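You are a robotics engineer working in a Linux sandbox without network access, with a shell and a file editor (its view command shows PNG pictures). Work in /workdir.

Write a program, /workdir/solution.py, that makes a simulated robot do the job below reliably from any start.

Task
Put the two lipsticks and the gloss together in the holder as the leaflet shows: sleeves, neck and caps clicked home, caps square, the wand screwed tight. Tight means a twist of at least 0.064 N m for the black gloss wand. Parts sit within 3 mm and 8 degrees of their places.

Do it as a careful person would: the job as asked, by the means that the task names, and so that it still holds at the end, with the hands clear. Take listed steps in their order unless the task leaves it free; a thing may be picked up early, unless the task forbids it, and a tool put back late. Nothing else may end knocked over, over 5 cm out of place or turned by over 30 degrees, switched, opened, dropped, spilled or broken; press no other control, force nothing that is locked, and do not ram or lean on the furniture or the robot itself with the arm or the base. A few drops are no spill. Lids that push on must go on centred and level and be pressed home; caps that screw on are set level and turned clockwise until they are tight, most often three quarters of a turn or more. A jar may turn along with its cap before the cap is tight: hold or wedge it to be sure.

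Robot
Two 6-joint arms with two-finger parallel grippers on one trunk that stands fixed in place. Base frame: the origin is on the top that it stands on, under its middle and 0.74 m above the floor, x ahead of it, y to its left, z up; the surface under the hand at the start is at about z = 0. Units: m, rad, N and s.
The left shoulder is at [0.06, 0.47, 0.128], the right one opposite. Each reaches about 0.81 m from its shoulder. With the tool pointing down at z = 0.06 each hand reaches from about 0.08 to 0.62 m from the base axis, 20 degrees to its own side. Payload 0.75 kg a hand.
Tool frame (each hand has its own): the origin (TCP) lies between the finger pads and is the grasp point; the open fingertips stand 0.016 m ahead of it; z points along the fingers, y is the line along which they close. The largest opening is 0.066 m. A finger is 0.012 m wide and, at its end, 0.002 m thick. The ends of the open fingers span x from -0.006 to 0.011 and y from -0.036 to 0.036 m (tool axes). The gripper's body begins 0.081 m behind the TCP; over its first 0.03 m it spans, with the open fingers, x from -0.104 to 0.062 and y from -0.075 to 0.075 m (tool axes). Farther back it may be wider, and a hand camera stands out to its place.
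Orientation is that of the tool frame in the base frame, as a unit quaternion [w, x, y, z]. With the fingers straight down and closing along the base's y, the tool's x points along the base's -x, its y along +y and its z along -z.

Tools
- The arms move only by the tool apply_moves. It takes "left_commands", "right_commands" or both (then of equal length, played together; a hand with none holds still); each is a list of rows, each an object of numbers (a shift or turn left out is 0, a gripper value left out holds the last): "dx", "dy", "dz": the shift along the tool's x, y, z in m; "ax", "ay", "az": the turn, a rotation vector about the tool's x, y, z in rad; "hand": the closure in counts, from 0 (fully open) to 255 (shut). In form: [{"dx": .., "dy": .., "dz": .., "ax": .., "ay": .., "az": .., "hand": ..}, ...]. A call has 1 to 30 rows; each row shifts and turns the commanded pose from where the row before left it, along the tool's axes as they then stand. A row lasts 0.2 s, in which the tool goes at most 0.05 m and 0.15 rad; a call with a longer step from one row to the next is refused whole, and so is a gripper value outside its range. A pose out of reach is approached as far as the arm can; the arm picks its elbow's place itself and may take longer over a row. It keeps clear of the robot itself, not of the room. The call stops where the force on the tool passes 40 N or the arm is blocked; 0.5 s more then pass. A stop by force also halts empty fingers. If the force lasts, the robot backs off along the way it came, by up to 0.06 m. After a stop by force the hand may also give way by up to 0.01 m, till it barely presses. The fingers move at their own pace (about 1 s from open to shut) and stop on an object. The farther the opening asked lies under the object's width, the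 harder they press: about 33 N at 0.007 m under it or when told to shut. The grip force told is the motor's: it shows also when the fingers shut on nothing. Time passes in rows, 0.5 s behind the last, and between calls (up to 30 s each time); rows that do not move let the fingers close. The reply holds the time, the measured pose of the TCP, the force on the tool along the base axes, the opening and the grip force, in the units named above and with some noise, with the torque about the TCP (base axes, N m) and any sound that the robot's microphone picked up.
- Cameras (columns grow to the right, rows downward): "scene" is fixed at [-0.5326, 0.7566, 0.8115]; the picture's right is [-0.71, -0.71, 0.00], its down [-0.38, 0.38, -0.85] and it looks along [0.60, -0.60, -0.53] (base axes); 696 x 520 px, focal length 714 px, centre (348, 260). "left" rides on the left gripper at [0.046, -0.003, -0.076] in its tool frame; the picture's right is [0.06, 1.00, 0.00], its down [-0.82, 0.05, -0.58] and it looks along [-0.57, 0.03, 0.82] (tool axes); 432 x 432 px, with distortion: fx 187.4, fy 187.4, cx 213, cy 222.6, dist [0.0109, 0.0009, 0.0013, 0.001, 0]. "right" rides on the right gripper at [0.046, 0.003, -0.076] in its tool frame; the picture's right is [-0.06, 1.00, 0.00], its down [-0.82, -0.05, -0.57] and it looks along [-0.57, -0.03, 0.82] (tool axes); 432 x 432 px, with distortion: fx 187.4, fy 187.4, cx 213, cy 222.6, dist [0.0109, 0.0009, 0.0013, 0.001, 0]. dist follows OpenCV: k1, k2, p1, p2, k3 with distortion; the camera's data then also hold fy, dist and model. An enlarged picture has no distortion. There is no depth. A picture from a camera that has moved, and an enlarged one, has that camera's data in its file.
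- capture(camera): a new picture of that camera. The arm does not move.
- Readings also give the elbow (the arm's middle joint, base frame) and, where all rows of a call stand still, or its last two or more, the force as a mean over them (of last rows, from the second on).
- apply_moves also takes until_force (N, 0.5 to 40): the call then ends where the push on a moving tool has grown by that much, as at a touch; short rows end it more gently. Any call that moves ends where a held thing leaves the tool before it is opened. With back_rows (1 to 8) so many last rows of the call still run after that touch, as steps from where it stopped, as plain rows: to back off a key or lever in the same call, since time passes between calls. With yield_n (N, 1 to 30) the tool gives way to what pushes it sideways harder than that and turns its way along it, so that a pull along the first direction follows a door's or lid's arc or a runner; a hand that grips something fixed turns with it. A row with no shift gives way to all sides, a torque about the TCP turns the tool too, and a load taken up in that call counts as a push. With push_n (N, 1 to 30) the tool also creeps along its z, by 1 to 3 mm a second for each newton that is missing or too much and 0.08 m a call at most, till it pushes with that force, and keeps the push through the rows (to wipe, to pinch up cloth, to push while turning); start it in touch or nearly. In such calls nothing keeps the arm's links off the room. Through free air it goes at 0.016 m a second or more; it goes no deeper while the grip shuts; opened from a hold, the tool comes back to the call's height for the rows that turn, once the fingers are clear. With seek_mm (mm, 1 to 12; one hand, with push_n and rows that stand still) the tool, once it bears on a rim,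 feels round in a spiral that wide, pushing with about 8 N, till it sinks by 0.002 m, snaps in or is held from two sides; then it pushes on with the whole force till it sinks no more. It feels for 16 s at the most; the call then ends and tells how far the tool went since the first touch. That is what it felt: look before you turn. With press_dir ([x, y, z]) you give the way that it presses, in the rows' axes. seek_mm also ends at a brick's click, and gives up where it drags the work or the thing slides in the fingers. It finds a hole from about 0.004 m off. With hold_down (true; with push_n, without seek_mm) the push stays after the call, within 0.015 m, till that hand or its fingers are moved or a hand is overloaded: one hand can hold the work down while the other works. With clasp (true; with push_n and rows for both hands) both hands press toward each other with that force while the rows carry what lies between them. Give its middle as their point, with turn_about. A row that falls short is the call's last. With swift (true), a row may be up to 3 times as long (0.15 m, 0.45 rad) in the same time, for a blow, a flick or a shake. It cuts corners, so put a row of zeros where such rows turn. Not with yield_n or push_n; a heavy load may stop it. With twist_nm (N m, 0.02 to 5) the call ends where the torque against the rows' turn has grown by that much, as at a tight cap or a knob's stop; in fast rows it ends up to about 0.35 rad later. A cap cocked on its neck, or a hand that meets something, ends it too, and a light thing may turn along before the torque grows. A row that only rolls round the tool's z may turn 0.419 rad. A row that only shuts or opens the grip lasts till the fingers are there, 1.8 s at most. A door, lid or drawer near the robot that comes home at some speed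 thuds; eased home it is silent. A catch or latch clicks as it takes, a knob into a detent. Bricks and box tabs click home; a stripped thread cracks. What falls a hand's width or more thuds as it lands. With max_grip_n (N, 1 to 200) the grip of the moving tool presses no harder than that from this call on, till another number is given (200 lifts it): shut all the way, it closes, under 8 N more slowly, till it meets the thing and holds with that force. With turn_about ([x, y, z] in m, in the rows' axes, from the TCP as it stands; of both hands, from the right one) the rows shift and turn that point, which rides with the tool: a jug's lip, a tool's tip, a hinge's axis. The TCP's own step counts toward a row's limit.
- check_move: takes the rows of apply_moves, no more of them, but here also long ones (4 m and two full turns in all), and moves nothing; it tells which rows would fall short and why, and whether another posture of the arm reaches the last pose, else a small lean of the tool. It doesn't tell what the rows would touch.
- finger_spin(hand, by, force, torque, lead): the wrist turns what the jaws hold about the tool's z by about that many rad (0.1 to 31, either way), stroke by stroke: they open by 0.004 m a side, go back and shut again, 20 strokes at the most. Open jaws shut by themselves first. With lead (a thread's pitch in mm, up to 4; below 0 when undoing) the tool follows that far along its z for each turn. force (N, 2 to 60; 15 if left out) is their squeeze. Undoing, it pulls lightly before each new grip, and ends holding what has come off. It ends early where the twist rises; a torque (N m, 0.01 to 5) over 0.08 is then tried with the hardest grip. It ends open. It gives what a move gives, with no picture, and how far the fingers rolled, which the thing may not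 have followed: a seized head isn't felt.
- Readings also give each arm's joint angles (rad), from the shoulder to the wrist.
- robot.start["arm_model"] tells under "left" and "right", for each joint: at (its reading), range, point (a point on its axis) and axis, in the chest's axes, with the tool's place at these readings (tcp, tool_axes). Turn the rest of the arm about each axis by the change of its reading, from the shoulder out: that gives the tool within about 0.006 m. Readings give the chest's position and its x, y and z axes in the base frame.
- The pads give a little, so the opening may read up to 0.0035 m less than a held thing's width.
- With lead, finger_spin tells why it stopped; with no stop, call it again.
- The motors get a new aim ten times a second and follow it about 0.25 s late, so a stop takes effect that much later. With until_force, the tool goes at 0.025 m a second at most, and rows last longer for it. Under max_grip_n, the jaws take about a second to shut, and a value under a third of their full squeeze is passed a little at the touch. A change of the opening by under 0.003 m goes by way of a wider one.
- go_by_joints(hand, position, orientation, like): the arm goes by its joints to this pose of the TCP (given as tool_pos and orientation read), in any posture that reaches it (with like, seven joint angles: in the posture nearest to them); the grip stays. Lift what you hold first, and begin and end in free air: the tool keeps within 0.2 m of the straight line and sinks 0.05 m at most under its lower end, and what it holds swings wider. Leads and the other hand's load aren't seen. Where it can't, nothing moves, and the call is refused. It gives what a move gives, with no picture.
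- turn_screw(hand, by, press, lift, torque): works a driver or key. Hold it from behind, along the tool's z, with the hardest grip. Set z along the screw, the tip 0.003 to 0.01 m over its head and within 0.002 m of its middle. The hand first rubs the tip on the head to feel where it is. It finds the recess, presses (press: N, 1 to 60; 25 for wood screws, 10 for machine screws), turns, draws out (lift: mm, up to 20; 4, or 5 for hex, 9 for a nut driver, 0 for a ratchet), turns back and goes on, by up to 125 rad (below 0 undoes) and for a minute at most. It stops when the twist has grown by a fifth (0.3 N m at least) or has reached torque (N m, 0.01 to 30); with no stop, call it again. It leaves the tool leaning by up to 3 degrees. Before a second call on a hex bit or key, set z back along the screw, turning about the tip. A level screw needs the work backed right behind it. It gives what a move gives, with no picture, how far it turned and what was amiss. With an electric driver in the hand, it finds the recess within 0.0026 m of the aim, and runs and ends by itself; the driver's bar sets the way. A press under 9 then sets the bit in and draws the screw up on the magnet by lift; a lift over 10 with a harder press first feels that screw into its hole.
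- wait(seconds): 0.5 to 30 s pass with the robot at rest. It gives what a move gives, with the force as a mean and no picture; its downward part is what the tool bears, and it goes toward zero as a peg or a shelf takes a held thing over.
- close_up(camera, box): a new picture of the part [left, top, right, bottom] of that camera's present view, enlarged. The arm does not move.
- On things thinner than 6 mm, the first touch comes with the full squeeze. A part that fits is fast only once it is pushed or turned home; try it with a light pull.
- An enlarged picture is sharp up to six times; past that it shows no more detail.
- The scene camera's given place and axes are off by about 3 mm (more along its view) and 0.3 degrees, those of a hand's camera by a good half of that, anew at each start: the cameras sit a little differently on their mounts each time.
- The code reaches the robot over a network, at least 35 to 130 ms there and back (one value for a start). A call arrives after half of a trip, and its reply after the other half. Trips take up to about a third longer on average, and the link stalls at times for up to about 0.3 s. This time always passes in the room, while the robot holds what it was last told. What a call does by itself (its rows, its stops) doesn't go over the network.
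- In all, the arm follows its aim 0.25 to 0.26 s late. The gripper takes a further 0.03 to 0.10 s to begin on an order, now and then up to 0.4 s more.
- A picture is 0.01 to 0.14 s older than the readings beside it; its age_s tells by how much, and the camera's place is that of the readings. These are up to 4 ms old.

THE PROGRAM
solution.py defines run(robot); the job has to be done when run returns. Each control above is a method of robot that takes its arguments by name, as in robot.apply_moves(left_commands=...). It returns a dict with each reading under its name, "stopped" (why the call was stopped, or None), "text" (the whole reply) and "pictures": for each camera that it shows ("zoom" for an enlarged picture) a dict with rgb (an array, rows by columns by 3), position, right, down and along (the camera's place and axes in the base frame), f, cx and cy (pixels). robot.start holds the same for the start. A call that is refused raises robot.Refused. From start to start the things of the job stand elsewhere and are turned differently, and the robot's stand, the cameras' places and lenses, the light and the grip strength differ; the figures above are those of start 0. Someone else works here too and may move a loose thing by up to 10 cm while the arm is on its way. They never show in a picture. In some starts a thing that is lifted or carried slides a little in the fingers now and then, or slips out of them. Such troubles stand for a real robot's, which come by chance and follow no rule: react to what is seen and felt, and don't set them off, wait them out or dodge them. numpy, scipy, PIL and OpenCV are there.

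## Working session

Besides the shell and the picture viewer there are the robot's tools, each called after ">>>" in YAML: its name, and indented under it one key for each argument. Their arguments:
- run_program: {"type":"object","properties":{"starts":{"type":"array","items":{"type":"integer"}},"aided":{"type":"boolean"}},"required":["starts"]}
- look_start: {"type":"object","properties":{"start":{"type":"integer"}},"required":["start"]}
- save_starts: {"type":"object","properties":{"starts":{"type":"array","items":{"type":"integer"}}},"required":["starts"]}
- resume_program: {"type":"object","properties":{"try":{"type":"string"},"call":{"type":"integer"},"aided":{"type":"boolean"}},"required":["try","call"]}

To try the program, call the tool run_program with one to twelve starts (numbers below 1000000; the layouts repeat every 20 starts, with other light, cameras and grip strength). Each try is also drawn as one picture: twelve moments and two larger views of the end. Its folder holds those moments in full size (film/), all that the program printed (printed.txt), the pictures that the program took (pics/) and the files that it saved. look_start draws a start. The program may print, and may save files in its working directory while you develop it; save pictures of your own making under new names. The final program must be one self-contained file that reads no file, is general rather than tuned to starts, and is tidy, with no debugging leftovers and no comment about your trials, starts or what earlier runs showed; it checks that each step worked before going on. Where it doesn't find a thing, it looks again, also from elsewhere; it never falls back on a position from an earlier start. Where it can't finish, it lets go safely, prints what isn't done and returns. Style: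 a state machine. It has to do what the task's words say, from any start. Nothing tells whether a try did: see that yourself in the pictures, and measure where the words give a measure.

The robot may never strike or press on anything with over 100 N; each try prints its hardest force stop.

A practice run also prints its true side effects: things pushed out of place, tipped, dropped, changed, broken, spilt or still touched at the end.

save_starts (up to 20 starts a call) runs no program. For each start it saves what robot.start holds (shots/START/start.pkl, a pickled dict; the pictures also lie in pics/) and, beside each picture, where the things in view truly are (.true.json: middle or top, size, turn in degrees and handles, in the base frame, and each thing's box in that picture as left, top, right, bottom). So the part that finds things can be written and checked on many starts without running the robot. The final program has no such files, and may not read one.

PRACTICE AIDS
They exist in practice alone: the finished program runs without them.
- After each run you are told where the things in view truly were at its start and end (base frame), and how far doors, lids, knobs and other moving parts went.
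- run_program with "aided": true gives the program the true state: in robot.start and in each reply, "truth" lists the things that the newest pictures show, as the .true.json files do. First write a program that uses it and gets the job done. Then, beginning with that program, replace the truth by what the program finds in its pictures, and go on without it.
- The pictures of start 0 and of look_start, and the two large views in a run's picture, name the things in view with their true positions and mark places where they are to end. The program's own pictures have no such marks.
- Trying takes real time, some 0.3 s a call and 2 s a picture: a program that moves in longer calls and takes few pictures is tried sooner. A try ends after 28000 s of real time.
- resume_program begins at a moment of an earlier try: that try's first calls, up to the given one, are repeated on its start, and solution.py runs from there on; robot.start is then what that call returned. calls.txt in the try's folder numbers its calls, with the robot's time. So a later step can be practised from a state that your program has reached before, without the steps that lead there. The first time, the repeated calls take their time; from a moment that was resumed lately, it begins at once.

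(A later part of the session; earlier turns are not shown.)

```bash
cd /workdir; cat src/f_scene.py src/g_finding.py
```

```text
# ---------------------------------------------------------------------------- the scene

CELL = 3 * MM
POSTS = [(0, 0, 0.052, 0.11), (0, 0, 0.025, 0.6),  # the robot's trunk and shoulders: x, y, radius and height
         *((0.06, y, radius, height) for y in (0.47, -0.47) for radius, height in ((0.105, 0.01), (0.072, 0.2)))]
KEEP_OUT = [(0.06, y, 0.11, 0.2) for y in (0.47, -0.47)]  # the room that the robot keeps free round its shoulders
CLUTTER_HEIGHT = 35 * MM
COLOURLESS = ("plain", "black")
SEATS = {  # in mm: the height of a part's foot in its seat, and how far it goes down to get there
    CASE: (18, 12), TUBE: (18, 12), SLEEVE: (24, 18), BULLET: (52, 20), CAP: (42, 46), NECK: (76, 8), WAND: (38, 60)}
CLICKING = (SLEEVE, CAP, NECK)
WAND_STAND = pose(np.array([80, -215, 16]) * MM)


@dataclass(eq=False)
class Part:
    name: str
    solid: Solid
    colour: str
    pocket: int  # counted from the holder's middle toward its left
    pose: np.ndarray = None  # of its foot, None while it is held or lost
    views: list = field(default_factory=list)  # those that show it at this pose
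    rival: np.ndarray = None  # a pose with the ends changed over that the views allow as well
    certainty: float = 0.0  # by how much the views spoke for this way round
    socket: np.ndarray = None  # the pose of the socket that it stands in, if any

    @property
    def middle(self):
        return carry(self.pose, self.solid.middle)

    @property
    def hull(self):
        return carry(self.pose, self.solid.hull)

    @property
    def depth(self):
        """How far it goes into or over what is under it."""
        return SEATS[self.solid][1] * MM

    @property
    def sunk(self):
        """How much of it its socket hides."""
        return {CAP: 0, WAND: WAND.sections[-1, 0]}.get(self.solid, self.depth)

    def put(self, T, socket=None):
        self.pose, self.views, self.rival, self.socket = T, [], None, socket


def leaflet_parts():
    """The parts, in the leaflet's order."""
    return [Part("garnet case", CASE, "garnet", 1), Part("petal case", CASE, "petal", 0),
            Part("gloss tube", TUBE, "coral", -1),
            Part("gold sleeve", SLEEVE, "gold", 1), Part("silver sleeve", SLEEVE, "plain", 0),
            Part("garnet bullet", BULLET, "garnet", 1), Part("petal bullet", BULLET, "petal", 0),
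            Part("garnet cap", CAP, "garnet", 1), Part("petal cap", CAP, "petal", 0),
            Part("wiper neck", NECK, "plain", -1), Part("gloss wand", WAND, "black", -1)]


def box_clearance(box, points):
    T, half = box
    gap = np.abs(carry(inverse(T), points)) - half
    return np.linalg.norm(np.maximum(gap, 0), axis=-1) + np.minimum(gap.max(-1), 0)


def post_clearance(points, posts=POSTS):
    return np.min([np.maximum(np.hypot(points[..., 0] - x, points[..., 1] - y) - radius, points[..., 2] - height)
                   for x, y, radius, height in posts], 0)


class Scene:
    """The fixed things on the table and the parts' last known places."""

    def __init__(self, calibration, parts):
        self.calibration, self.parts = calibration, parts
        self.leaflet = None
        self.clutter = np.zeros(2), np.ones((1, 1))

    @property
    def blocks(self):
        board, holder = self.calibration.board, self.calibration.holder
        return [(board @ T, half) for T, half in [BOARD_SLAB, *BOARD_BLOCKS]] + [(holder @ HOLDER_BLOCK[0], HOLDER_BLOCK[1])]

    def floor(self, points, inset=0.0):
        """The height of the table, the board or a block under points that lie at least so far inside its edge."""
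        x, y = points[..., 0].copy(), points[..., 1].copy()
        level = np.zeros(x.shape)
        for T, half in self.blocks:
            wide, long = (np.abs(a * x + b * y + c) < size - inset for (a, b, _, c), size in zip(inverse(T), half[:2]))
            level[wide & long] = 2 * half[2]
        return level

    def leaflet_clearance(self, points):
        x, y, z = np.moveaxis(carry(inverse(self.leaflet), points), -1, 0)
        before = (LEAFLET_LEAN * z - x) / np.hypot(1, LEAFLET_LEAN)
        return np.maximum(np.maximum(before, np.abs(y) - LEAFLET_WIDTH / 2), z - LEAFLET_HEIGHT)

    def clutter_gap(self, points):
        """How far points lie, seen from above, from the large things beside the board."""
        corner, gaps = self.clutter
        return sample(gaps, (points[..., 1::-1] - corner[::-1]) / CELL)

    def others(self, part=None):
        return [other for other in self.parts if other is not part and other.pose is not None]

    def clearance(self, points, skip=None, floor=True):
        """How far points lie from all things but the skipped part; the clutter is soft and never quite in the way."""
        gaps = [self.leaflet_clearance(points), post_clearance(points, POSTS + KEEP_OUT)]
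        gaps += [box_clearance(box, points) for box in self.blocks[not floor:]] + [points[..., 2]] * floor
        gaps += [part.solid.clearance(carry(inverse(part.pose), points)) for part in self.others(skip)]
        gaps += [np.maximum(self.clutter_gap(points), points[..., 2] - CLUTTER_HEIGHT).clip(2 * MM)]
        return np.min(gaps, 0)

    def seat(self, part):
        return self.calibration.holder @ pose((0, part.pocket * POCKET_PITCH * MM, SEATS[part.solid][0] * MM))

    def in_seat(self, part, T):
        """Whether the part, at that pose, is at least half way into its seat."""
        return distance(T, self.seat(part)) < part.depth / 2

    def vacant(self, part, T):
        """Whether the part can have that pose without lying in another thing."""
        core = carry(T, part.solid.core)
        return min(self.leaflet_clearance(core).min(), post_clearance(core * (1, 1, 0)).min()) > 0 and all(
            other.solid.clearance(carry(inverse(other.pose), core)).min() > 0
            and part.solid.clearance(carry(inverse(T) @ other.pose, other.solid.core)).min() > 0
            for other in self.others(part))

    def lookalikes(self, view, colour):
        """The pixels of fixed things that share a part's colour."""
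        mask = np.zeros(view.hidden.shape, np.uint8)
        view.cover(mask, carry(self.leaflet, [z * LEAFLET_SLOPE + (0, y, 0) for z in np.linspace(0, LEAFLET_HEIGHT, 6)
                                              for y in np.linspace(-0.5, 0.5, 9) * LEAFLET_WIDTH]))
        for x, y, radius, height in POSTS if colour in COLOURLESS else []:
            view.cover(mask, np.vstack([radius * compass(12) + (x, y, z) for z in (0, min(height, 0.12))]))
        labels = self.calibration.holder @ HOLDER_LABELS[0], HOLDER_LABELS[1]
        for T, half in self.blocks[1:] if colour == "plain" else [labels]:
            view.cover(mask, carry(T, BOX_CORNERS * half))
        return cv2.dilate(mask, np.ones((5, 5), np.uint8))

    def rested(self, solid, poses):
        """The poses moved up or down till the solid lies on what is under it."""
        points = carry_each(poses, solid.hull)
        poses = poses.copy()
        poses[:, 2, 3] += (self.floor(points, 2.5 * MM) - points[..., 2]).max(1)
        return poses

    def find_leaflet(self, views):
        """Places the leaflet by the border between its paper and the table."""
        board = self.calibration.board
        border = LEAFLET.rows[:, :3]
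        inward = 3 * MM * np.where(LEAFLET.rows[:, 3:4] == 0, LEAFLET_SLOPE, -np.sign(border) * (0, 1, 0))

        def contrast(place):
            T = board @ flat_pose(*place)
            total = 0
            for view in views:
                inside, outside = view.project(carry(T, [border + inward, border - inward]))
                paper = sample(view.tint("plain"), inside) * sample(view.tint("ground"), outside)
                total += (paper * view.shows(inside)).sum()
            return total

        place = (0.15, 0, 0)
        for xs, ys, yaws in ((np.arange(-0.03, 0.12, 0.003), [0], np.arange(-6, 7, 1.5) * DEG),
                             ([0], np.arange(-0.2, 0.2, 0.004), [0])):
            along = about_z(place[2])[:2, :2]
            place = max((place + np.r_[along @ (x, y), yaw] for x in xs for y in ys for yaw in yaws), key=contrast)
        start = board @ flat_pose(*place)
        x, _, _ = adjust(lambda poses, reach: [Match(v, LEAFLET, T, reach) for v, T in zip(views, poses)],
                         lambda x: [inverse(v.pose) @ start @ flat_pose(*x) for v in views],
                         np.zeros(3), about_zero(5 * MM, 5 * MM, 2 * DEG), (6, 4, 3))
        self.leaflet = start @ flat_pose(*x)


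# ---------------------------------------------------------------------------- finding parts

LEVELS = np.arange(5, 75, 6) * MM
LEAST_LIKENESS = {"plain": 0.1, "black": 0.2, "gold": 0.2, "petal": 0.25, "garnet": 0.25, "coral": 0.25}
SURE_MARGIN, FAIR_MARGIN = 30, 15  # by how much one way round must explain the views better than another
LEEWAY = 8 * MM  # how far from its last place a part is looked for
SPREAD = np.r_[[1.5 * MM] * 3, 3 * DEG, 3 * DEG, 6 * DEG]


def likeness(solid, colour, poses, views):
    """How well each pose explains the views' edges and colours, in mm of edge, and the length of edge seen."""
    total, length = np.zeros(len(poses)), np.zeros(len(poses))
    for view in views:
        seen = inverse(view.pose) @ poses
        points, tangents, weights, outer = solid.outline(-np.einsum("nij,ni->nj", seen[:, :3, :3], seen[:, :3, 3]))
        points, tangents = carry_each(seen, points), tangents @ seen[:, :3, :3].transpose(0, 2, 1)
        pixels, core = view.pixels(points), view.pixels(carry_each(seen, solid.core))
        x, y = np.moveaxis(unit(tangents[..., :2] - points[..., :2] / points[..., 2:] * tangents[..., 2:]), 2, 0)
        grain = sample(view.grain, pixels)
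        edge = grain[..., 0] * (y * y - x * x) - 2 * grain[..., 1] * x * y
        across = np.stack([-y, x], 2)
        across *= np.sign(dot(across, pixels - core.mean(1, keepdims=True)))[..., None]
        across *= 1.5 + 0.8 * MM * view.focal / np.maximum(points[..., 2:], 0.03)
        tint = view.tint(colour)
        border = sample(tint, pixels - across) - sample(tint, pixels + across)
        filling = sample(tint, core).mean(1, keepdims=True)
        weights = weights * view.shows(pixels) / MM
        total += (weights * (edge - 0.3 + outer * (0.4 * border + 0.5 * filling - 0.15))).sum(1)
        length += weights.sum(1)
    return total, length


def moved(solid, poses, steps):
    """The poses shifted, and turned about the solid's middle, along the base axes."""
    turns = Rotation.from_rotvec(steps[:, 3:]).as_matrix() @ poses[:, :3, :3]
    return pose(carry_each(poses, solid.middle[None])[:, 0] + steps[:, :3] - turns @ solid.middle, turns)


def climb(solid, colour, poses, views, spread, settle=None):
    """A random search for the likeliest pose near some poses: its likeness per mm of edge, and the pose."""
    random = np.random.default_rng(0)
    for scale in (1, 1, 0.7, 0.5, 0.3, 0.2):
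        best = poses[np.argsort(-likeness(solid, colour, poses, views)[0])[:8]]
        steps = random.normal(size=(120, 6)) * scale * spread
        steps[:len(best)] = 0
        poses = moved(solid, np.resize(best, (120, 4, 4)), steps)
        poses = settle(solid, poses) if settle else poses
    total, length = likeness(solid, colour, poses, views)
    k = total.argmax()
    return total[k] / (length[k] + 60), poses[k]


def fit(solid, T, views, doubts, start=None):
    """The pose near T whose edges lie on those in the views; the fit begins at start."""
    start = T if start is None else start
    step = np.r_[carry(start, solid.middle) - carry(T, solid.middle), turn_vector(start[:3, :3] @ T[:3, :3].T)]

    def place(x):
        return moved(solid, T[None], x[None])[0]

    step, _, _ = adjust(lambda poses, reach: [Match(view, solid, P, reach) for view, P in zip(views, poses)],
                        lambda x: [inverse(view.pose) @ place(x) for view in views],
                        step, about_zero(*doubts), (5, 4, 3), noise=1.5)
    return place(step)


def facing(views, point, count=8):
    """The views that show a point largest."""
    showing = [view for view in views if view.shows(view.project(point), -20)] or views[:1]
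    return sorted(showing, key=lambda view: np.linalg.norm(view.pose[:3, 3] - point) / view.focal)[:count]


def at_rest(solid, T):
    """The pose turned onto the nearest way of resting on a level face, and the angle that this takes."""
    up = T[2, :3]
    tilt = solid.rests[np.abs(solid.rests - np.arccos(np.clip(up[2], -1, 1))).argmin()]
    side = np.arctan2(up[1], up[0])
    side -= wrapped(side, np.pi / 2) * solid.square
    level = T[:3, :3] @ about_z(side) @ about_y(tilt) @ UP
    angle = angle_between(level, UP)
    return moved(solid, T[None], np.r_[0, 0, 0, angle * unit(np.cross(level, UP))][None])[0], angle


def reversals(solid, T):
    """The pose, and the others in which the solid fills about the same space."""
    turns = [np.eye(3), about_y(np.pi)]
    if solid.square and solid.length < 1.2 * solid.width:
        turns += [about_z(k * np.pi / 2) @ about_y(np.pi / 2) for k in range(4)]
    if solid.slant:
        turns = [R @ about_z(k * np.pi / 4) for R in turns for k in range(8)]
    if solid is NECK:
        turns.append(turn(np.pi * T[2, :3]))
    return np.array([T @ pose(solid.middle - R @ solid.middle, R) for R in turns])


def levelled(scene, solid, T):
    """A loose solid's pose, set level if it nearly is, and the doubts about it."""
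    level, angle = at_rest(solid, T)
    if angle * solid.length > 7 * MM:
        return T, np.r_[[2 * MM] * 3, [4 * DEG] * 3]
    return scene.rested(solid, level[None])[0], np.r_[2 * MM, 2 * MM, 1.5 * MM, 0.5 * DEG, 0.5 * DEG, 6 * DEG]


def bore_showing(solid, T, view):
    """How plainly a view shows the bore in a square solid's end (up to 1), or a blank face there (down to -1)."""
    width, z = solid.bores[0]
    x, y = np.meshgrid(*[np.linspace(-0.5, 0.5, 33) * solid.width] * 2)
    face = view.project(carry(T, np.dstack([x, y, 0 * x + z])))
    squarely = unit(carry(inverse(T), view.pose[:3, 3]) - z * UP)[2] * np.sign(z - solid.length / 2)
    x, y, _ = compass(16).T
    slanting = sample(grain_of(sample(view.image, face), 1.0)[..., 1], 16 + 16 * width / solid.width * np.c_[x, y])
    ring = slanting @ (x * y) / 4
    return np.clip(2 * squarely - 0.2, 0, 1) * view.shows(face).mean() ** 4 * np.clip(ring / 0.3 - 1, -1, 1)


def ways_round(scene, part, T, views):
    """A loose part's reversals, each fitted to the views, and how well each explains them."""
    starts = [levelled(scene, part.solid, option) for option in scene.rested(part.solid, reversals(part.solid, T))]
    options = np.array([fit(part.solid, start, views, doubts) for start, doubts in starts])
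    scores = np.zeros(len(options))
    for view in views:
        own = np.array([fit(part.solid, option, [view], np.r_[[0.7 * MM] * 3, [DEG] * 3]) for option in options])
        if part.solid.square:
            scores += [2 * SURE_MARGIN * bore_showing(part.solid, option, view) for option in own]
        else:
            scores += likeness(part.solid, part.colour, own, [view.reduced(T[:3, 3], 0.55 * MM)])[0]
    return options, scores


def place_part(scene, part, T, views):
    """Sets a loose part's pose from a rough one and the views of it, telling its ends apart where they allow."""
    options, scores = ways_round(scene, part, T, views)
    scores -= FAIR_MARGIN * (options[:, 2, 2] < -0.9)
    best = scores.argmax()
    rivals = np.where(options[:, :3, 2] @ options[best, :3, 2] < 0.7, scores, -np.inf)
    part.pose, part.views, part.certainty = options[best], views, scores[best] - rivals.max()
    part.rival = options[rivals.argmax()] if part.certainty < SURE_MARGIN else None


def reversed_in(scene, part, view):
    """Whether a view plainly shows a loose part another way round; if so, its pose is set right."""
    options, scores = ways_round(scene, part, part.pose, [view])
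    other = options[:, :3, 2] @ part.pose[:3, 2] < 0.7
    plain = scores[other].max() > scores[~other].max() + max(part.certainty, SURE_MARGIN)
    if plain:
        part.put(options[scores.argmax()])
    return plain


def in_socket(part, socket, views):
    """The likeness and the pose of a part that stands in a socket or on its mouth."""
    solid, spins = part.solid.above(part.sunk - MM), HEADINGS[::2] if part.solid.slant else [0]
    poses = np.array([socket @ pose(z * UP, about_z(spin)) for z in np.arange(-4 * MM, part.depth + MM, MM) for spin in spins])
    score, T = climb(solid, part.colour, poses, views, SPREAD * (0.4, 0.4, 0.4, 0.1, 0.1, 0.5))
    rise = T[2, 3] - socket[2, 3]
    upright = pose(socket[:3, 3] + rise * (rise > 6 * MM) * UP, about_z(np.arctan2(T[1, 0], T[0, 0])))
    return score, fit(solid, upright, views, np.r_[0.8 * MM, 0.8 * MM, 1.5 * MM, DEG, DEG, 5 * DEG], T)


def refind(scene, part, views):
    """Corrects a part's pose by fresh views; false if they do not show it about there."""
    if part.socket is None:
        shifts = np.linspace(-0.75, 0.75, 7) * LEEWAY
        poses = np.array([shifted(part.pose, views[0].pose[:3, :2] @ (x, y)) for x in shifts for y in shifts])
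        score, T = climb(part.solid, part.colour, poses, views, SPREAD)
        R = between(part.pose, T, 0.5)[:3, :3]
        level, doubts = levelled(scene, part.solid, pose(part.middle - R @ part.solid.middle, R))
        T = fit(part.solid, level, views, doubts * (1.5, 1.5, 1, 1, 1, 1), T)
    else:
        score, T = in_socket(part, part.socket, views)
    shift = np.linalg.norm((carry(T, part.solid.middle) - part.middle)[:2])
    part.pose = T
    return score > LEAST_LIKENESS[part.colour] * (0.6 if shift < LEEWAY / 3 else 1) and shift < LEEWAY


def seen_hold(part, hold, arm, views):
    """The part's pose in the tool frame, as the hand's own view, one from the side and the opening show it."""
    views = [view.from_frame(arm.tool) for view in views]
    doubts = np.r_[1.5 * MM, 0.2 * MM, 1.0 * MM, 0.5 * DEG, 3 * DEG, 0.5 * DEG]
    _, kept = climb(part.solid, part.colour, hold[None], views, np.r_[MM, 0, 1.5 * MM, 0, DEG, 0])
    kept = fit(part.solid, hold, views, doubts, kept)
    swung = np.array([pose(PAD, about_y(tilt)) @ pose(-PAD) @ hold @ pose(slide * UP)
                      for tilt in np.arange(-84, 85, 3) * DEG for slide in np.arange(-9, 10, 3) * MM])
    _, slid = climb(part.solid, part.colour, swung, views, np.r_[2 * MM, 0, 3 * MM, 0, 2 * DEG, 0])
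    slid = fit(part.solid, slid, views, doubts * (2, 1, 4, 1, 2, 1))
    scores, lengths = likeness(part.solid, part.colour, np.array([kept, slid]), views)
    scores = (scores - (0, 0.1 * lengths[0])).clip(np.array([0.08, -1]) * lengths)
    scores += [0.3 * lengths[0] * grips(arm, part.solid, option) for option in (kept, slid)]
    return (kept, slid)[scores.argmax()]


def peaks(values, places, spacing, least, count):
    """The places of the highest local maxima."""
    top = (values == ndimage.maximum_filter(values, spacing)) & (values > least)
    return places[top][np.argsort(-values[top])[:count]]


class Search:
    """Looks for lost parts in a set of views, within a box on the table."""

    def __init__(self, scene, views, low, high, colours):
        self.scene, self.views = scene, views
        self.grid = np.stack(np.meshgrid(np.arange(low[0], high[0], CELL), np.arange(low[1], high[1], CELL), LEVELS,
                                         indexing="ij"), -1)
        free = (self.grid[..., 2] > scene.floor(self.grid) + 2 * MM) & (scene.leaflet_clearance(self.grid) > 0)
        for part in scene.others():
            free &= part.solid.clearance(carry(inverse(part.pose), self.grid)) > 3 * MM
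        self.volumes = {colour: free * volume for colour, volume in self.vote(sorted({"plain", *colours}))}

    def vote(self, colours):
        """Each colour with the share of the views that show it in each cell."""
        votes, voters = np.zeros((2, len(colours), *self.grid.shape[:3]), np.float32)
        for view in self.views:
            pixels = view.project(self.grid)
            shown = view.shows(pixels)
            for k, colour in enumerate(colours):
                fixed = self.scene.lookalikes(view, colour)
                view.tint(colour)[fixed > 0] = 0
                votes[k][shown] += sample(view.tint(colour), pixels[shown])
                voters[k][shown] += 1 - 0.75 * sample(fixed, pixels[shown])
        return zip(colours, votes / (voters + 0.5))

    def colour_spots(self, colour):
        """The places where a colour gathers, the likeliest first."""
        columns = ndimage.gaussian_filter(self.volumes[colour], (1, 1, 0.5)).max(2)
        return peaks(ndimage.white_tophat(columns, 13), self.grid[:, :, 0], 7, 0.12, 10)

    def ring_spots(self, solid):
        """The places where a ring shows at the height of a standing solid's top."""
        low, high = self.grid[0, 0, 0], self.grid[-1, -1, 0]
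        tops = np.stack(np.meshgrid(np.arange(low[0], high[0], MM), np.arange(low[1], high[1], MM), [0.0]), -1)[:, :, 0]
        tops[..., 2] = np.minimum(self.scene.floor(tops), BOARD_TOP) + solid.length
        votes, voters = 0, 0.5
        for view in self.views:
            pixels = view.project(tops)
            shown = view.shows(pixels)[..., None]
            votes, voters = votes + shown * grain_of(sample(view.image, pixels), 0.7), voters + shown
        x, y = np.meshgrid(np.arange(-10, 11), np.arange(-10, 11))
        band = np.exp(-(np.hypot(x, y) - solid.sections[-1, 2] / 2 / MM + 0.5) ** 2)
        rings = sum(cv2.filter2D((votes / voters)[..., k], -1, wave(2 * np.arctan2(y, x)) * band / band.sum())
                    for k, wave in enumerate((np.cos, np.sin)))
        return peaks(rings, tops, 15, 0.15, 5)

    def poses_over(self, part, spot):
        """Poses in which the part covers a spot and much of its colour, standing, leaning or lying."""
        solid, count = part.solid, 6000
        random = np.random.default_rng(0)
        tilts = random.choice([0, 0, 0, 28, 68, 90, 90, 90, 90, 110, 180], count) * DEG
        turns = about_z(random.uniform(0, 2 * np.pi, count)) @ about_y(tilts)
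        pins = solid.core[random.integers(len(solid.core), size=count)]
        places = spot - (turns @ pins[..., None])[..., 0] + random.normal(size=(count, 3)) * 2 * MM
        poses = self.scene.rested(solid, pose(places, turns))
        cells = (carry_each(poses, solid.core) - self.grid[0, 0, 0]) / (CELL, CELL, LEVELS[1] - LEVELS[0])
        filling = ndimage.map_coordinates(self.volumes[part.colour], np.moveaxis(cells, 2, 0), order=1).mean(1)
        return poses[np.argsort(-filling)[:400]]

    def candidates(self, part):
        """The poses that the part may have, each after its likeness."""
        starts = [self.poses_over(part, spot) for spot in self.colour_spots(part.colour)]
        if not part.solid.square:
            starts += [pose(top - part.solid.length * UP)[None] for top in self.ring_spots(part.solid)]
        return [climb(part.solid, part.colour, poses, facing(self.views, carry(poses[0], part.solid.middle)),
                      SPREAD, self.scene.rested) for poses in starts]

    def oddness(self, part, T):
        """What to take off the likeness of a pose on a block or on clutter, which can mimic a part."""
        core = carry(T, part.solid.core)
        on_clutter = part.colour in COLOURLESS and self.scene.clutter_gap(core).mean() < 6 * MM
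        return 0.2 * (self.scene.floor(core).mean() > 2 * BOARD_TOP) + 0.25 * on_clutter

    def map_clutter(self):
        """Notes the large things beside the board: the cloth and the robot's own feet."""
        large = ndimage.grey_opening(ndimage.median_filter(self.volumes["plain"][:, :, 0], 3), 9) > 0.35
        large[0, 0] = True
        gaps = ndimage.distance_transform_edt(~large) - ndimage.distance_transform_edt(large)
        self.scene.clutter = self.grid[0, 0, 0, :2], gaps * CELL

    def locate(self, parts):
        """Gives each of the parts the likeliest pose that no other part takes up; the first may be in its seat."""
        found = [(score - self.oddness(part, T), T, part, None) for part in parts for score, T in self.candidates(part)]
        for part in parts[:1]:
            seat = self.scene.seat(part)
            found.append((*in_socket(part, seat, facing(self.views, carry(seat, part.solid.middle))), part, seat))
        for score, T, part, socket in sorted(found, key=lambda candidate: -candidate[0]):
            if part.pose is None and score > LEAST_LIKENESS[part.colour]:
                if socket is not None:
                    part.put(T, socket)
                elif self.scene.vacant(part, T):
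                    place_part(self.scene, part, T, facing(self.views, carry(T, part.solid.middle), 6))
```

```bash
cd /workdir; cat dev/exp_screw.py; cat dev/strokes.py; cat dev/tri.sh; cat dev/t43.py; cat dev/trace.py; cat dev/ed.py
```

```text
# ---- experiment: strokes with the hand set off on purpose
VARIANTS = [(15, 0), (15, 6), (5, 0), (5, 6)]
def exp_screw(job):
    job.move = screwing_grasp(job.scene, job.arms, job.part)
    job.use(job.move.arm); job.travel(job.move.hover, job.move.opening); job.look(job.part.hull); job.reach_down()
    arm = job.arm
    def tr():
        w, n = job.robot.truth["black gloss wand"], job.robot.truth["white wiper neck"]
        return np.array(w["centre"]) * 1000, w["tilt"], w["yaw"], n["centre"][2] * 1000, n["yaw"]
    def one(goal, squeeze, push, sign, up=0):
        arm.settle(goal, 0.8 * MM, PAD, height=0.4); arm.rest()
        off = (arm.tool - job.move.tool)[:3, 3] / MM
        arm.set_opening(0, squeeze); a = tr(); w = arm.opening
        point = carry(arm.tool, PAD)
        if push + up: arm.press(point, push + up)
        n = len(job.sounds)
        arm.roll(sign * STROKE, 4); b = tr()
        popped = "pop" in job.sounds[n:]
        if sign > 0: log("  V", squeeze, push, "off", off, "->", (arm.tool - job.move.tool)[:3, 3] / MM, "w%.1f" % (w / MM), "wand", b[0], "t", b[1], "turned", (a[2] - b[2]) % 360, "neck z", b[3], "turned", (a[4] - b[4] + 20) % 360 - 20, "POP" * popped)
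        if job.sounds[-1:] == ["pop"]:
            arm.set_opening(0, 15)
            for k in range(6):
                arm.press(point, 4)
                if job.sounds[-1:] != ["pop"]: break
            log("     repress", k + 1, job.sounds[-1:], (arm.tool - job.move.tool)[:3, 3] / MM)
        arm.rest(); arm.set_opening(job.move.opening)
        arm.roll(-sign * STROKE, 4)
    job.sounds.append("pop"); one(job.move.tool, 15, 0, 1)
    offs = [(0, 0), (2, 0), (0, 2), (-2, 0), (0, -2), (2, 2), (-2, 2), (2, -2)]
    for squeeze, push in VARIANTS:
        for o in offs: one(shifted(job.move.tool, np.r_[o, 0] * MM), squeeze, push, 1, -3)
        for o in offs: one(job.move.tool, 5, 0, -1)
Job.screw = exp_screw
_p = Arm.press
Arm.press = _press
import pickle,sys,glob
import numpy as np
for p in sys.argv[1:]:
  for f in sorted(glob.glob(f'runs/{p}*/calls.pkl')):
    d=pickle.load(open(f,'rb')); out=[]; last=None
    for i,(n,kw,r) in enumerate(d['calls']):
        if isinstance(r,str): continue
        T={t['name']:t for t in r.get('truth') or []}
        w,nk=T.get('black gloss wand'),T.get('white wiper neck')
        side='left' if 'left_commands' in kw else 'right'
        rows=kw.get(side+'_commands',[])
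        if n=='apply_moves' and set(rows[-1])=={'az'} and rows[-1]['az']>0 and w and last:
            out.append("%d/%s t%d w%.1f g%.0f"%((last[0]['yaw']-w['yaw'])%360, (int((last[1]['yaw']-nk['yaw']+20)%360-20) if nk and last[1] else '?'), w['tilt'], r[side+'_width']*1e3, r[side+'_grip_force']))
        if w: last=(w,nk)
    print(f.split('/')[1],' | '.join(out[:2]+['..']+out[8:]))
#!/bin/bash
for r in /workdir/runs/$1_*; do echo "== ${r##*/}"; grep -E "^END|stopped: s|<<<|recover|withdraw|lift_off|\] survey|\] inspect|calls|seek|False|pop|set_down|Trace" $r/trace.txt | grep -v "^END.*\[ *-\?[01]\.[0-9]* *-\?[01]\.[0-9]* *-\?[01]\.[0-9]* *\] [01] " | grep -v -E "torque grew|it sank and bears|twist_nm|\[[0-9] t[0-9]*\] survey" | sed -E 's/\["(left|right) joints[^"]*", //; s/the (left|right) tool went since the first touch/went/' | cut -c1-170; done
from lib import *
run,a,b=sys.argv[1],int(sys.argv[2]),int(sys.argv[3])
r=glob.glob(f"/workdir/runs/{run[:3]}_start{run[4:]}")[0]
C=pickle.load(open(r+'/calls.pkl','rb')); SN=pickle.load(open(r+'/snaps.pkl','rb'))
np.set_printoptions(precision=2,suppress=True,linewidth=250)
q0=None
for k in range(a-1,b):
    n,kw,rep=C['calls'][k]
    if n!='apply_moves': print(k+1,n); continue
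    side='left' if 'left_commands' in kw else 'right'; rows=kw[side+'_commands']
    tot={key:sum(x.get(key,0) for x in rows) for key in ('dx','dy','dz','az')}
    what='hand %d'%rows[0]['hand'] if 'hand' in rows[0] else 'd %s az %.0f'%(np.array([tot['dx'],tot['dy'],tot['dz']])/MM,tot['az']/DEG)
    T={t['name']:t for t in rep.get('truth') or []}; w,nk=T.get('black gloss wand'),T.get('white wiper neck')
    q=np.array(rep[side+'_joint angles'])[[0,1,3,4,5,6]]/DEG
    if q0 is None: q0=q
    print(k+1,what.ljust(32),np.array(rep[side+'_tool_pos'])*1000,'dq',(q-q0).round(1),'F',rep[side+'_ft_force'],'w%.1f'%(rep[side+'_width']*1e3),w and (w['centre'],w['tilt'],w['yaw']),nk and (nk['centre'][2],nk['yaw']),rep.get('heard') or '')


# ---- dev harness
import pickle, time, traceback, sys
np.set_printoptions(precision=1, suppress=True, linewidth=220)
CALL_LIMIT, TIME_LIMIT = 900, 1400
class Abort(Exception): pass
class Tap:
    def __init__(s, robot):
        s.robot, s.start, s.Refused, s.calls, s.truth, s.fresh = robot, robot.start, robot.Refused, [], {}, set()
        s.note(robot.start); s.t = 0
    def note(s, r):
        if r.get("truth"):
            s.fresh = {t["name"] for t in r["truth"]}
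            for t in r["truth"]: s.truth[t["name"]] = t
    def __getattr__(s, name):
        def call(**kw):
            if len(s.calls) > CALL_LIMIT or s.t > TIME_LIMIT: raise Abort()
            try: r = getattr(s.robot, name)(**kw)
            except s.Refused as e:
                s.calls.append((name, kw, str(e))); log("   REFUSED", name, e); raise
            s.note(r); s.t = r.get("time_s", s.t)
            s.calls.append((name, kw, dict(r, pictures={k: dict(p, rgb=None) for k, p in (r.get("pictures") or {}).items()})))
            if r.get("stopped") or r.get("heard"): log("   #%d" % len(s.calls), name, "stopped:", r.get("stopped"), "heard:", r.get("heard"))
            return r
        return call
LOGF = []
def log(*a):
    if not LOGF: LOGF.append(open("trace.txt", "w"))
    print(*a, file=LOGF[0], flush=True)
def truth_of(job, part):
    tap = job.robot
    ts = [t for n, t in tap.truth.items() if all(w in n for w in part.name.split())]
    b = tap.truth.get("green work board")
    if not ts or not b: return None
    M = job.calibration.board @ inverse(flat_pose(*b["centre"][:2], (b["yaw"] + 90) * DEG))
    return dict(ts[0], centre=carry(M, ts[0]["centre"]), fresh=ts[0]["name"] in tap.fresh)
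def versus(job, part, T):
    if T is None: s = "NONE"
    else:
        c = carry(T, part.solid.length / 2 * UP); s = f"{c / MM} tilt {np.arccos(np.clip(T[2, 2], -1, 1)) / DEG:.0f}"
    t = truth_of(job, part)
    if t:
        s += f" | true tilt {t['tilt']}" + ("" if t["fresh"] else " (old)")
        if T is None: s += f" at {t['centre'] / MM}"
        else:
            d = (c - t["centre"]) / MM; s += f" err {d}" + (" <<<" if np.linalg.norm(d) > 2.5 and t["fresh"] else "")
            if part.solid.square and t["tilt"] < 10: s += f" yaw err {wrapped(np.arctan2(T[1, 0], T[0, 0]) - t['yaw'] * DEG, np.pi / 2) / DEG:.0f} true {wrapped(t['yaw'], 90)}"
    return s
def descr(m):
    if m is None or m.arm is None: return "NO MOVE"
    R = m.tool[:3, :3]; hd = np.arctan2(-R[0, 1], R[1, 1]); tilt = np.arcsin(np.clip(R[:, 2] @ about_z(hd)[:, 0], -1, 1))
    return f"{m.arm.name} c{m.cost:.1f} pad {carry(m.tool, PAD) / MM} hd {hd / DEG:.0f} tilt {tilt / DEG:.0f} roll {np.arcsin(R[2, 1]) / DEG:.0f} op {m.opening / MM:.0f}"
def hdiff(a, b): return f"d{(a[:3, 3] - b[:3, 3]) / MM} r{turn_vector(a[:3, :3] @ b[:3, :3].T) / DEG}"
JOB = []; LAST = {}; MARGIN = {}
def reply(): return [c[2] for c in JOB[0].robot.calls[-5:] if isinstance(c[2], dict) and "left_ft_force" in c[2]][-1]
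def brief(job):
    out = []
    for n in ("gloss wand", "wiper neck"):
        p = [p for p in job.scene.parts if p.name == n][0]; t = truth_of(job, p)
        if t: out.append(f"{n[-4:]} {(t['centre'] - carry(job.scene.seat(p), p.solid.length / 2 * UP)) / MM} t{t['tilt']} y{t['yaw']}"); LAST[n] = t["yaw"]
    return " ".join(out) + (" diff %d" % ((LAST["gloss wand"] - LAST["wiper neck"]) % 360) if len(out) == 2 and None not in (LAST["gloss wand"], LAST["wiper neck"]) else "")
SNAPS = []
def snapshot(job, state):
    cal, m = job.calibration, job.move
    return dict(call=len(job.robot.calls), state=state, x=cal.x.copy(), P=cal.covariance.copy(), greens={k: [np.median(g, 0)] * 50 if g else [] for k, g in cal.greens.items()},
                leaflet=job.scene.leaflet, clutter=job.scene.clutter, parts={p.name: (p.pose, p.rival, p.socket, p.certainty) for p in job.scene.parts}, todo=[p.name for p in job.todo],
                arms={a.name: (a.q.copy(), a.aim.copy(), a.trim.copy(), a.opening, list(a.failures)) for a in job.arms}, arm=job.arm.name,
                move=(m.cost, m.arm and m.arm.name, None if m.tool is None else m.tool.copy(), m.opening, m.rise), sounds=list(job.sounds), board=job.robot.truth.get("green work board"),
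                plain={k: v for k, v in vars(job).items() if v is None or isinstance(v, (int, float, np.ndarray))}, visits={k.__name__: v for k, v in job.visits.items()})
def restore(job, S):
    cal = job.calibration; cal.x, cal.covariance, cal.greens = S["x"], S["P"], S["greens"]; job.scene.leaflet, job.scene.clutter = S["leaflet"], (S["clutter"][0], S["clutter"][1].astype(float))
    for p in job.scene.parts: p.pose, p.rival, p.socket, p.certainty = (*S["parts"][p.name], 0)[:4]
    job.todo = [p for p in job.scene.parts if p.name in S["todo"]]; arms = {a.name: a for a in job.arms}
    for a in job.arms: a.q, a.aim, a.trim, a.opening, a.failures = S["arms"][a.name]
    job.arm = arms[S["arm"]]; job.move = Move(S["move"][0], arms.get(S["move"][1]), *S["move"][2:]); job.sounds[:] = S["sounds"]; vars(job).update(S["plain"])
    if S["board"]: job.robot.truth["green work board"] = S["board"]
    return getattr(job, S["state"])
BLOB = None
def wrap_state(name):
    f = getattr(Job, name)
    def g(job):
        part = job.todo[0] if job.todo else None; t0 = time.process_time(); old = job.hold
        log(f"[{len(job.robot.calls)} t{job.robot.t:.0f}] {name} {part.name if part else ''}")
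        SNAPS.append(snapshot(job, name))
        nxt = f(job)
        if name == "survey":
            for p in job.todo: log("    ", p.name, versus(job, p, p.pose), "margin %.0f" % MARGIN.get(p.name, 0), "rival" * (p.rival is not None), "socket" * (p.socket is not None))
            log("     leaflet", (inverse(job.calibration.board) @ job.scene.leaflet)[:3, 3] / MM, "board", job.calibration.x[:6] * 1000, "cpu %.0f" % (time.process_time() - t0))
        if name == "choose" and nxt == job.approach: log("     pick", descr(job.move), "cpu %.0f" % (time.process_time() - t0))
        if name == "inspect": log("    ", versus(job, part, part.pose), "margin %.0f" % MARGIN.get(part.name, 0))
        if name == "grasp": log("     width %.1f" % (job.arm.opening / MM))
        if name == "bring" and job.hold is not None:
            log("     to", descr(job.move), "| hold", hdiff(job.hold, old))
            log("     held", versus(job, part, job.arm.tool @ job.hold))
        if name in ("check", "screw") and part.solid is WAND: log("     thread", brief(job))
        return nxt
    g.__name__ = name
    setattr(Job, name, g)
for _n in "orient survey choose inspect approach grasp bring set_down insert feed press lift_off check screw advance withdraw recover finish".split():
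    if hasattr(Job, _n): wrap_state(_n)
DUMPS = []
def pack(v): return dict(png=cv2.imencode(".png", v.rgb)[1], focal=v.focal, centre=v.centre, pose=v.pose.copy(), cast=v.cast, hidden=cv2.imencode(".png", v.hidden)[1], agreement=getattr(v, "agreement", None))
def dump(kind, part, views, **more):
    job = JOB[0]
    DUMPS.append(dict(kind=kind, call=len(job.robot.calls), name=part.name, views=[pack(v) for v in views], truth=truth_of(job, part), x=job.calibration.x.copy(), arm=job.arm.name, opening=job.arm.opening,
                      others={p.name: p.pose for p in job.scene.others(part)}, state=sys._getframe(2).f_code.co_name, **more))
_climb = climb
def climb(*a):
    r = _climb(*a); LAST["score"] = r[0]; return r
_ways = ways_round
def ways_round(scene, part, T, views):
    o, sc = _ways(scene, part, T, views); b = sc.argmax(); same = o[:, :3, 2] @ T[:3, 2] >= 0.7
    MARGIN[part.name] = sc[b] - sc[o[:, :3, 2] @ o[b, :3, 2] < 0.7].max()
    if sys._getframe(1).f_code.co_name == "reversed_in": log("     this way by %.0f" % (sc[same].max() - sc[~same].max()))
    return o, sc
_refind = refind
def refind(scene, part, views):
    dump("refind", part, views, pose=part.pose, socket=part.socket)
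    before = part.middle; ok = _refind(scene, part, views)
    log("     refind", ok, "score %.2f" % LAST["score"], "shift", (part.middle - before) / MM, versus(JOB[0], part, part.pose), "agree", *[np.round(np.array(v.agreement) * 100).astype(int) for v in views])
    return ok
_seen_hold = seen_hold
def seen_hold(part, hold, arm, views):
    dump("hold", part, views, hold=hold, tool=arm.tool)
    return _seen_hold(part, hold, arm, views)
_feel = Arm.feel_for_hole
def feel(arm, way):
    job = JOB[0]; t = job.robot.t; _feel(arm, way)
    log("     seek %+d %.0f s" % (way[2], job.robot.t - t), (arm.tool @ job.hold - job.move.tool @ job.hold)[:3, 3] / MM, [l for l in reply()["text"].split("\n") if not l.startswith(("left_", "right_", "chest", "time_s", "stopped")) and ":" in l and "truth" not in l][:4])
Arm.feel_for_hole = feel
_follow = Arm.follow
def follow(arm, path, learn=True):
    _follow(arm, path, learn)
    caller = sys._getframe(1); who = caller.f_code.co_name
    if who == "lower":
        job = JOB[0]; goal = job.move.tool
        log("         level %.1f" % (caller.f_locals["level"] / MM), (arm.tool @ job.hold - goal @ job.hold)[:3, 3] / MM, reply()[arm.name + "_ft_force"])
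    elif who == "draw_out":
        log("         out %.1f" % (caller.f_locals["level"] / MM), (arm.tool - caller.f_locals["start"])[:3, 3] / MM, reply()[arm.name + "_ft_force"])
    elif who in ("settle", "move", "travel"):
        goal = caller.f_locals["goal"]
        log("       ", who, len(path), (carry(arm.tool, PAD) - carry(goal, PAD)) / MM, turn_vector(arm.tool[:3, :3] @ goal[:3, :3].T) / DEG)
Arm.follow = follow
_press = Arm.press
def press(arm, point, force):
    _press(arm, point, force); job = JOB[0]
    log("         press", (arm.tool @ job.hold - job.move.tool @ job.hold)[:3, 3] / MM, reply()[arm.name + "_ft_force"])
Arm.press = press
_stroke = Job.stroke
def stroke(job, **limit):
    r = _stroke(job, **limit); log("       stroke", job.strokes, limit, r, (job.arm.tool - job.move.tool)[:3, 3] / MM)
    return r
Job.stroke = stroke
def run(robot):
    tap = Tap(robot)
    if BLOB:
        import base64, zlib
        B = pickle.loads(zlib.decompress(base64.b64decode(BLOB))); tap.start = B["start"]
    job = Job(tap); JOB.append(job)
    if BLOB: job.orient = lambda: restore(job, B["snap"])
    try: job.run()
    except Abort:
        log("ABORT"); print("abort")
    except Exception:
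        log(traceback.format_exc()); print(traceback.format_exc()[-700:])
    for p in job.scene.parts:
        t = truth_of(job, p)
        if t: log("END", p.name, (t["centre"] - carry(job.scene.seat(p), p.solid.length / 2 * UP)) / MM, t["tilt"], t["yaw"])
    log("calls", len(tap.calls), "cpu", time.process_time())
    pickle.dump(DUMPS, open("dumps.pkl", "wb")); pickle.dump(SNAPS, open("snaps.pkl", "wb"))
    if type(robot).__name__ != "Replay": pickle.dump(dict(start=robot.start, calls=tap.calls), open("calls.pkl", "wb"))
def edit(p,*pairs):
    p='/workdir/'+(p if '/' in p else 'src/'+p); s=open(p).read()
    for a,b in pairs:
        assert s.count(a)==1,(p,a,s.count(a)); s=s.replace(a,b)
    open(p,'w').write(s)
def between(p,a,b,new):
    p='/workdir/'+(p if '/' in p else 'src/'+p); s=open(p).read()
    i=s.index(a); j=s.index(b,i); open(p,'w').write(s[:i]+new+s[j:])
```

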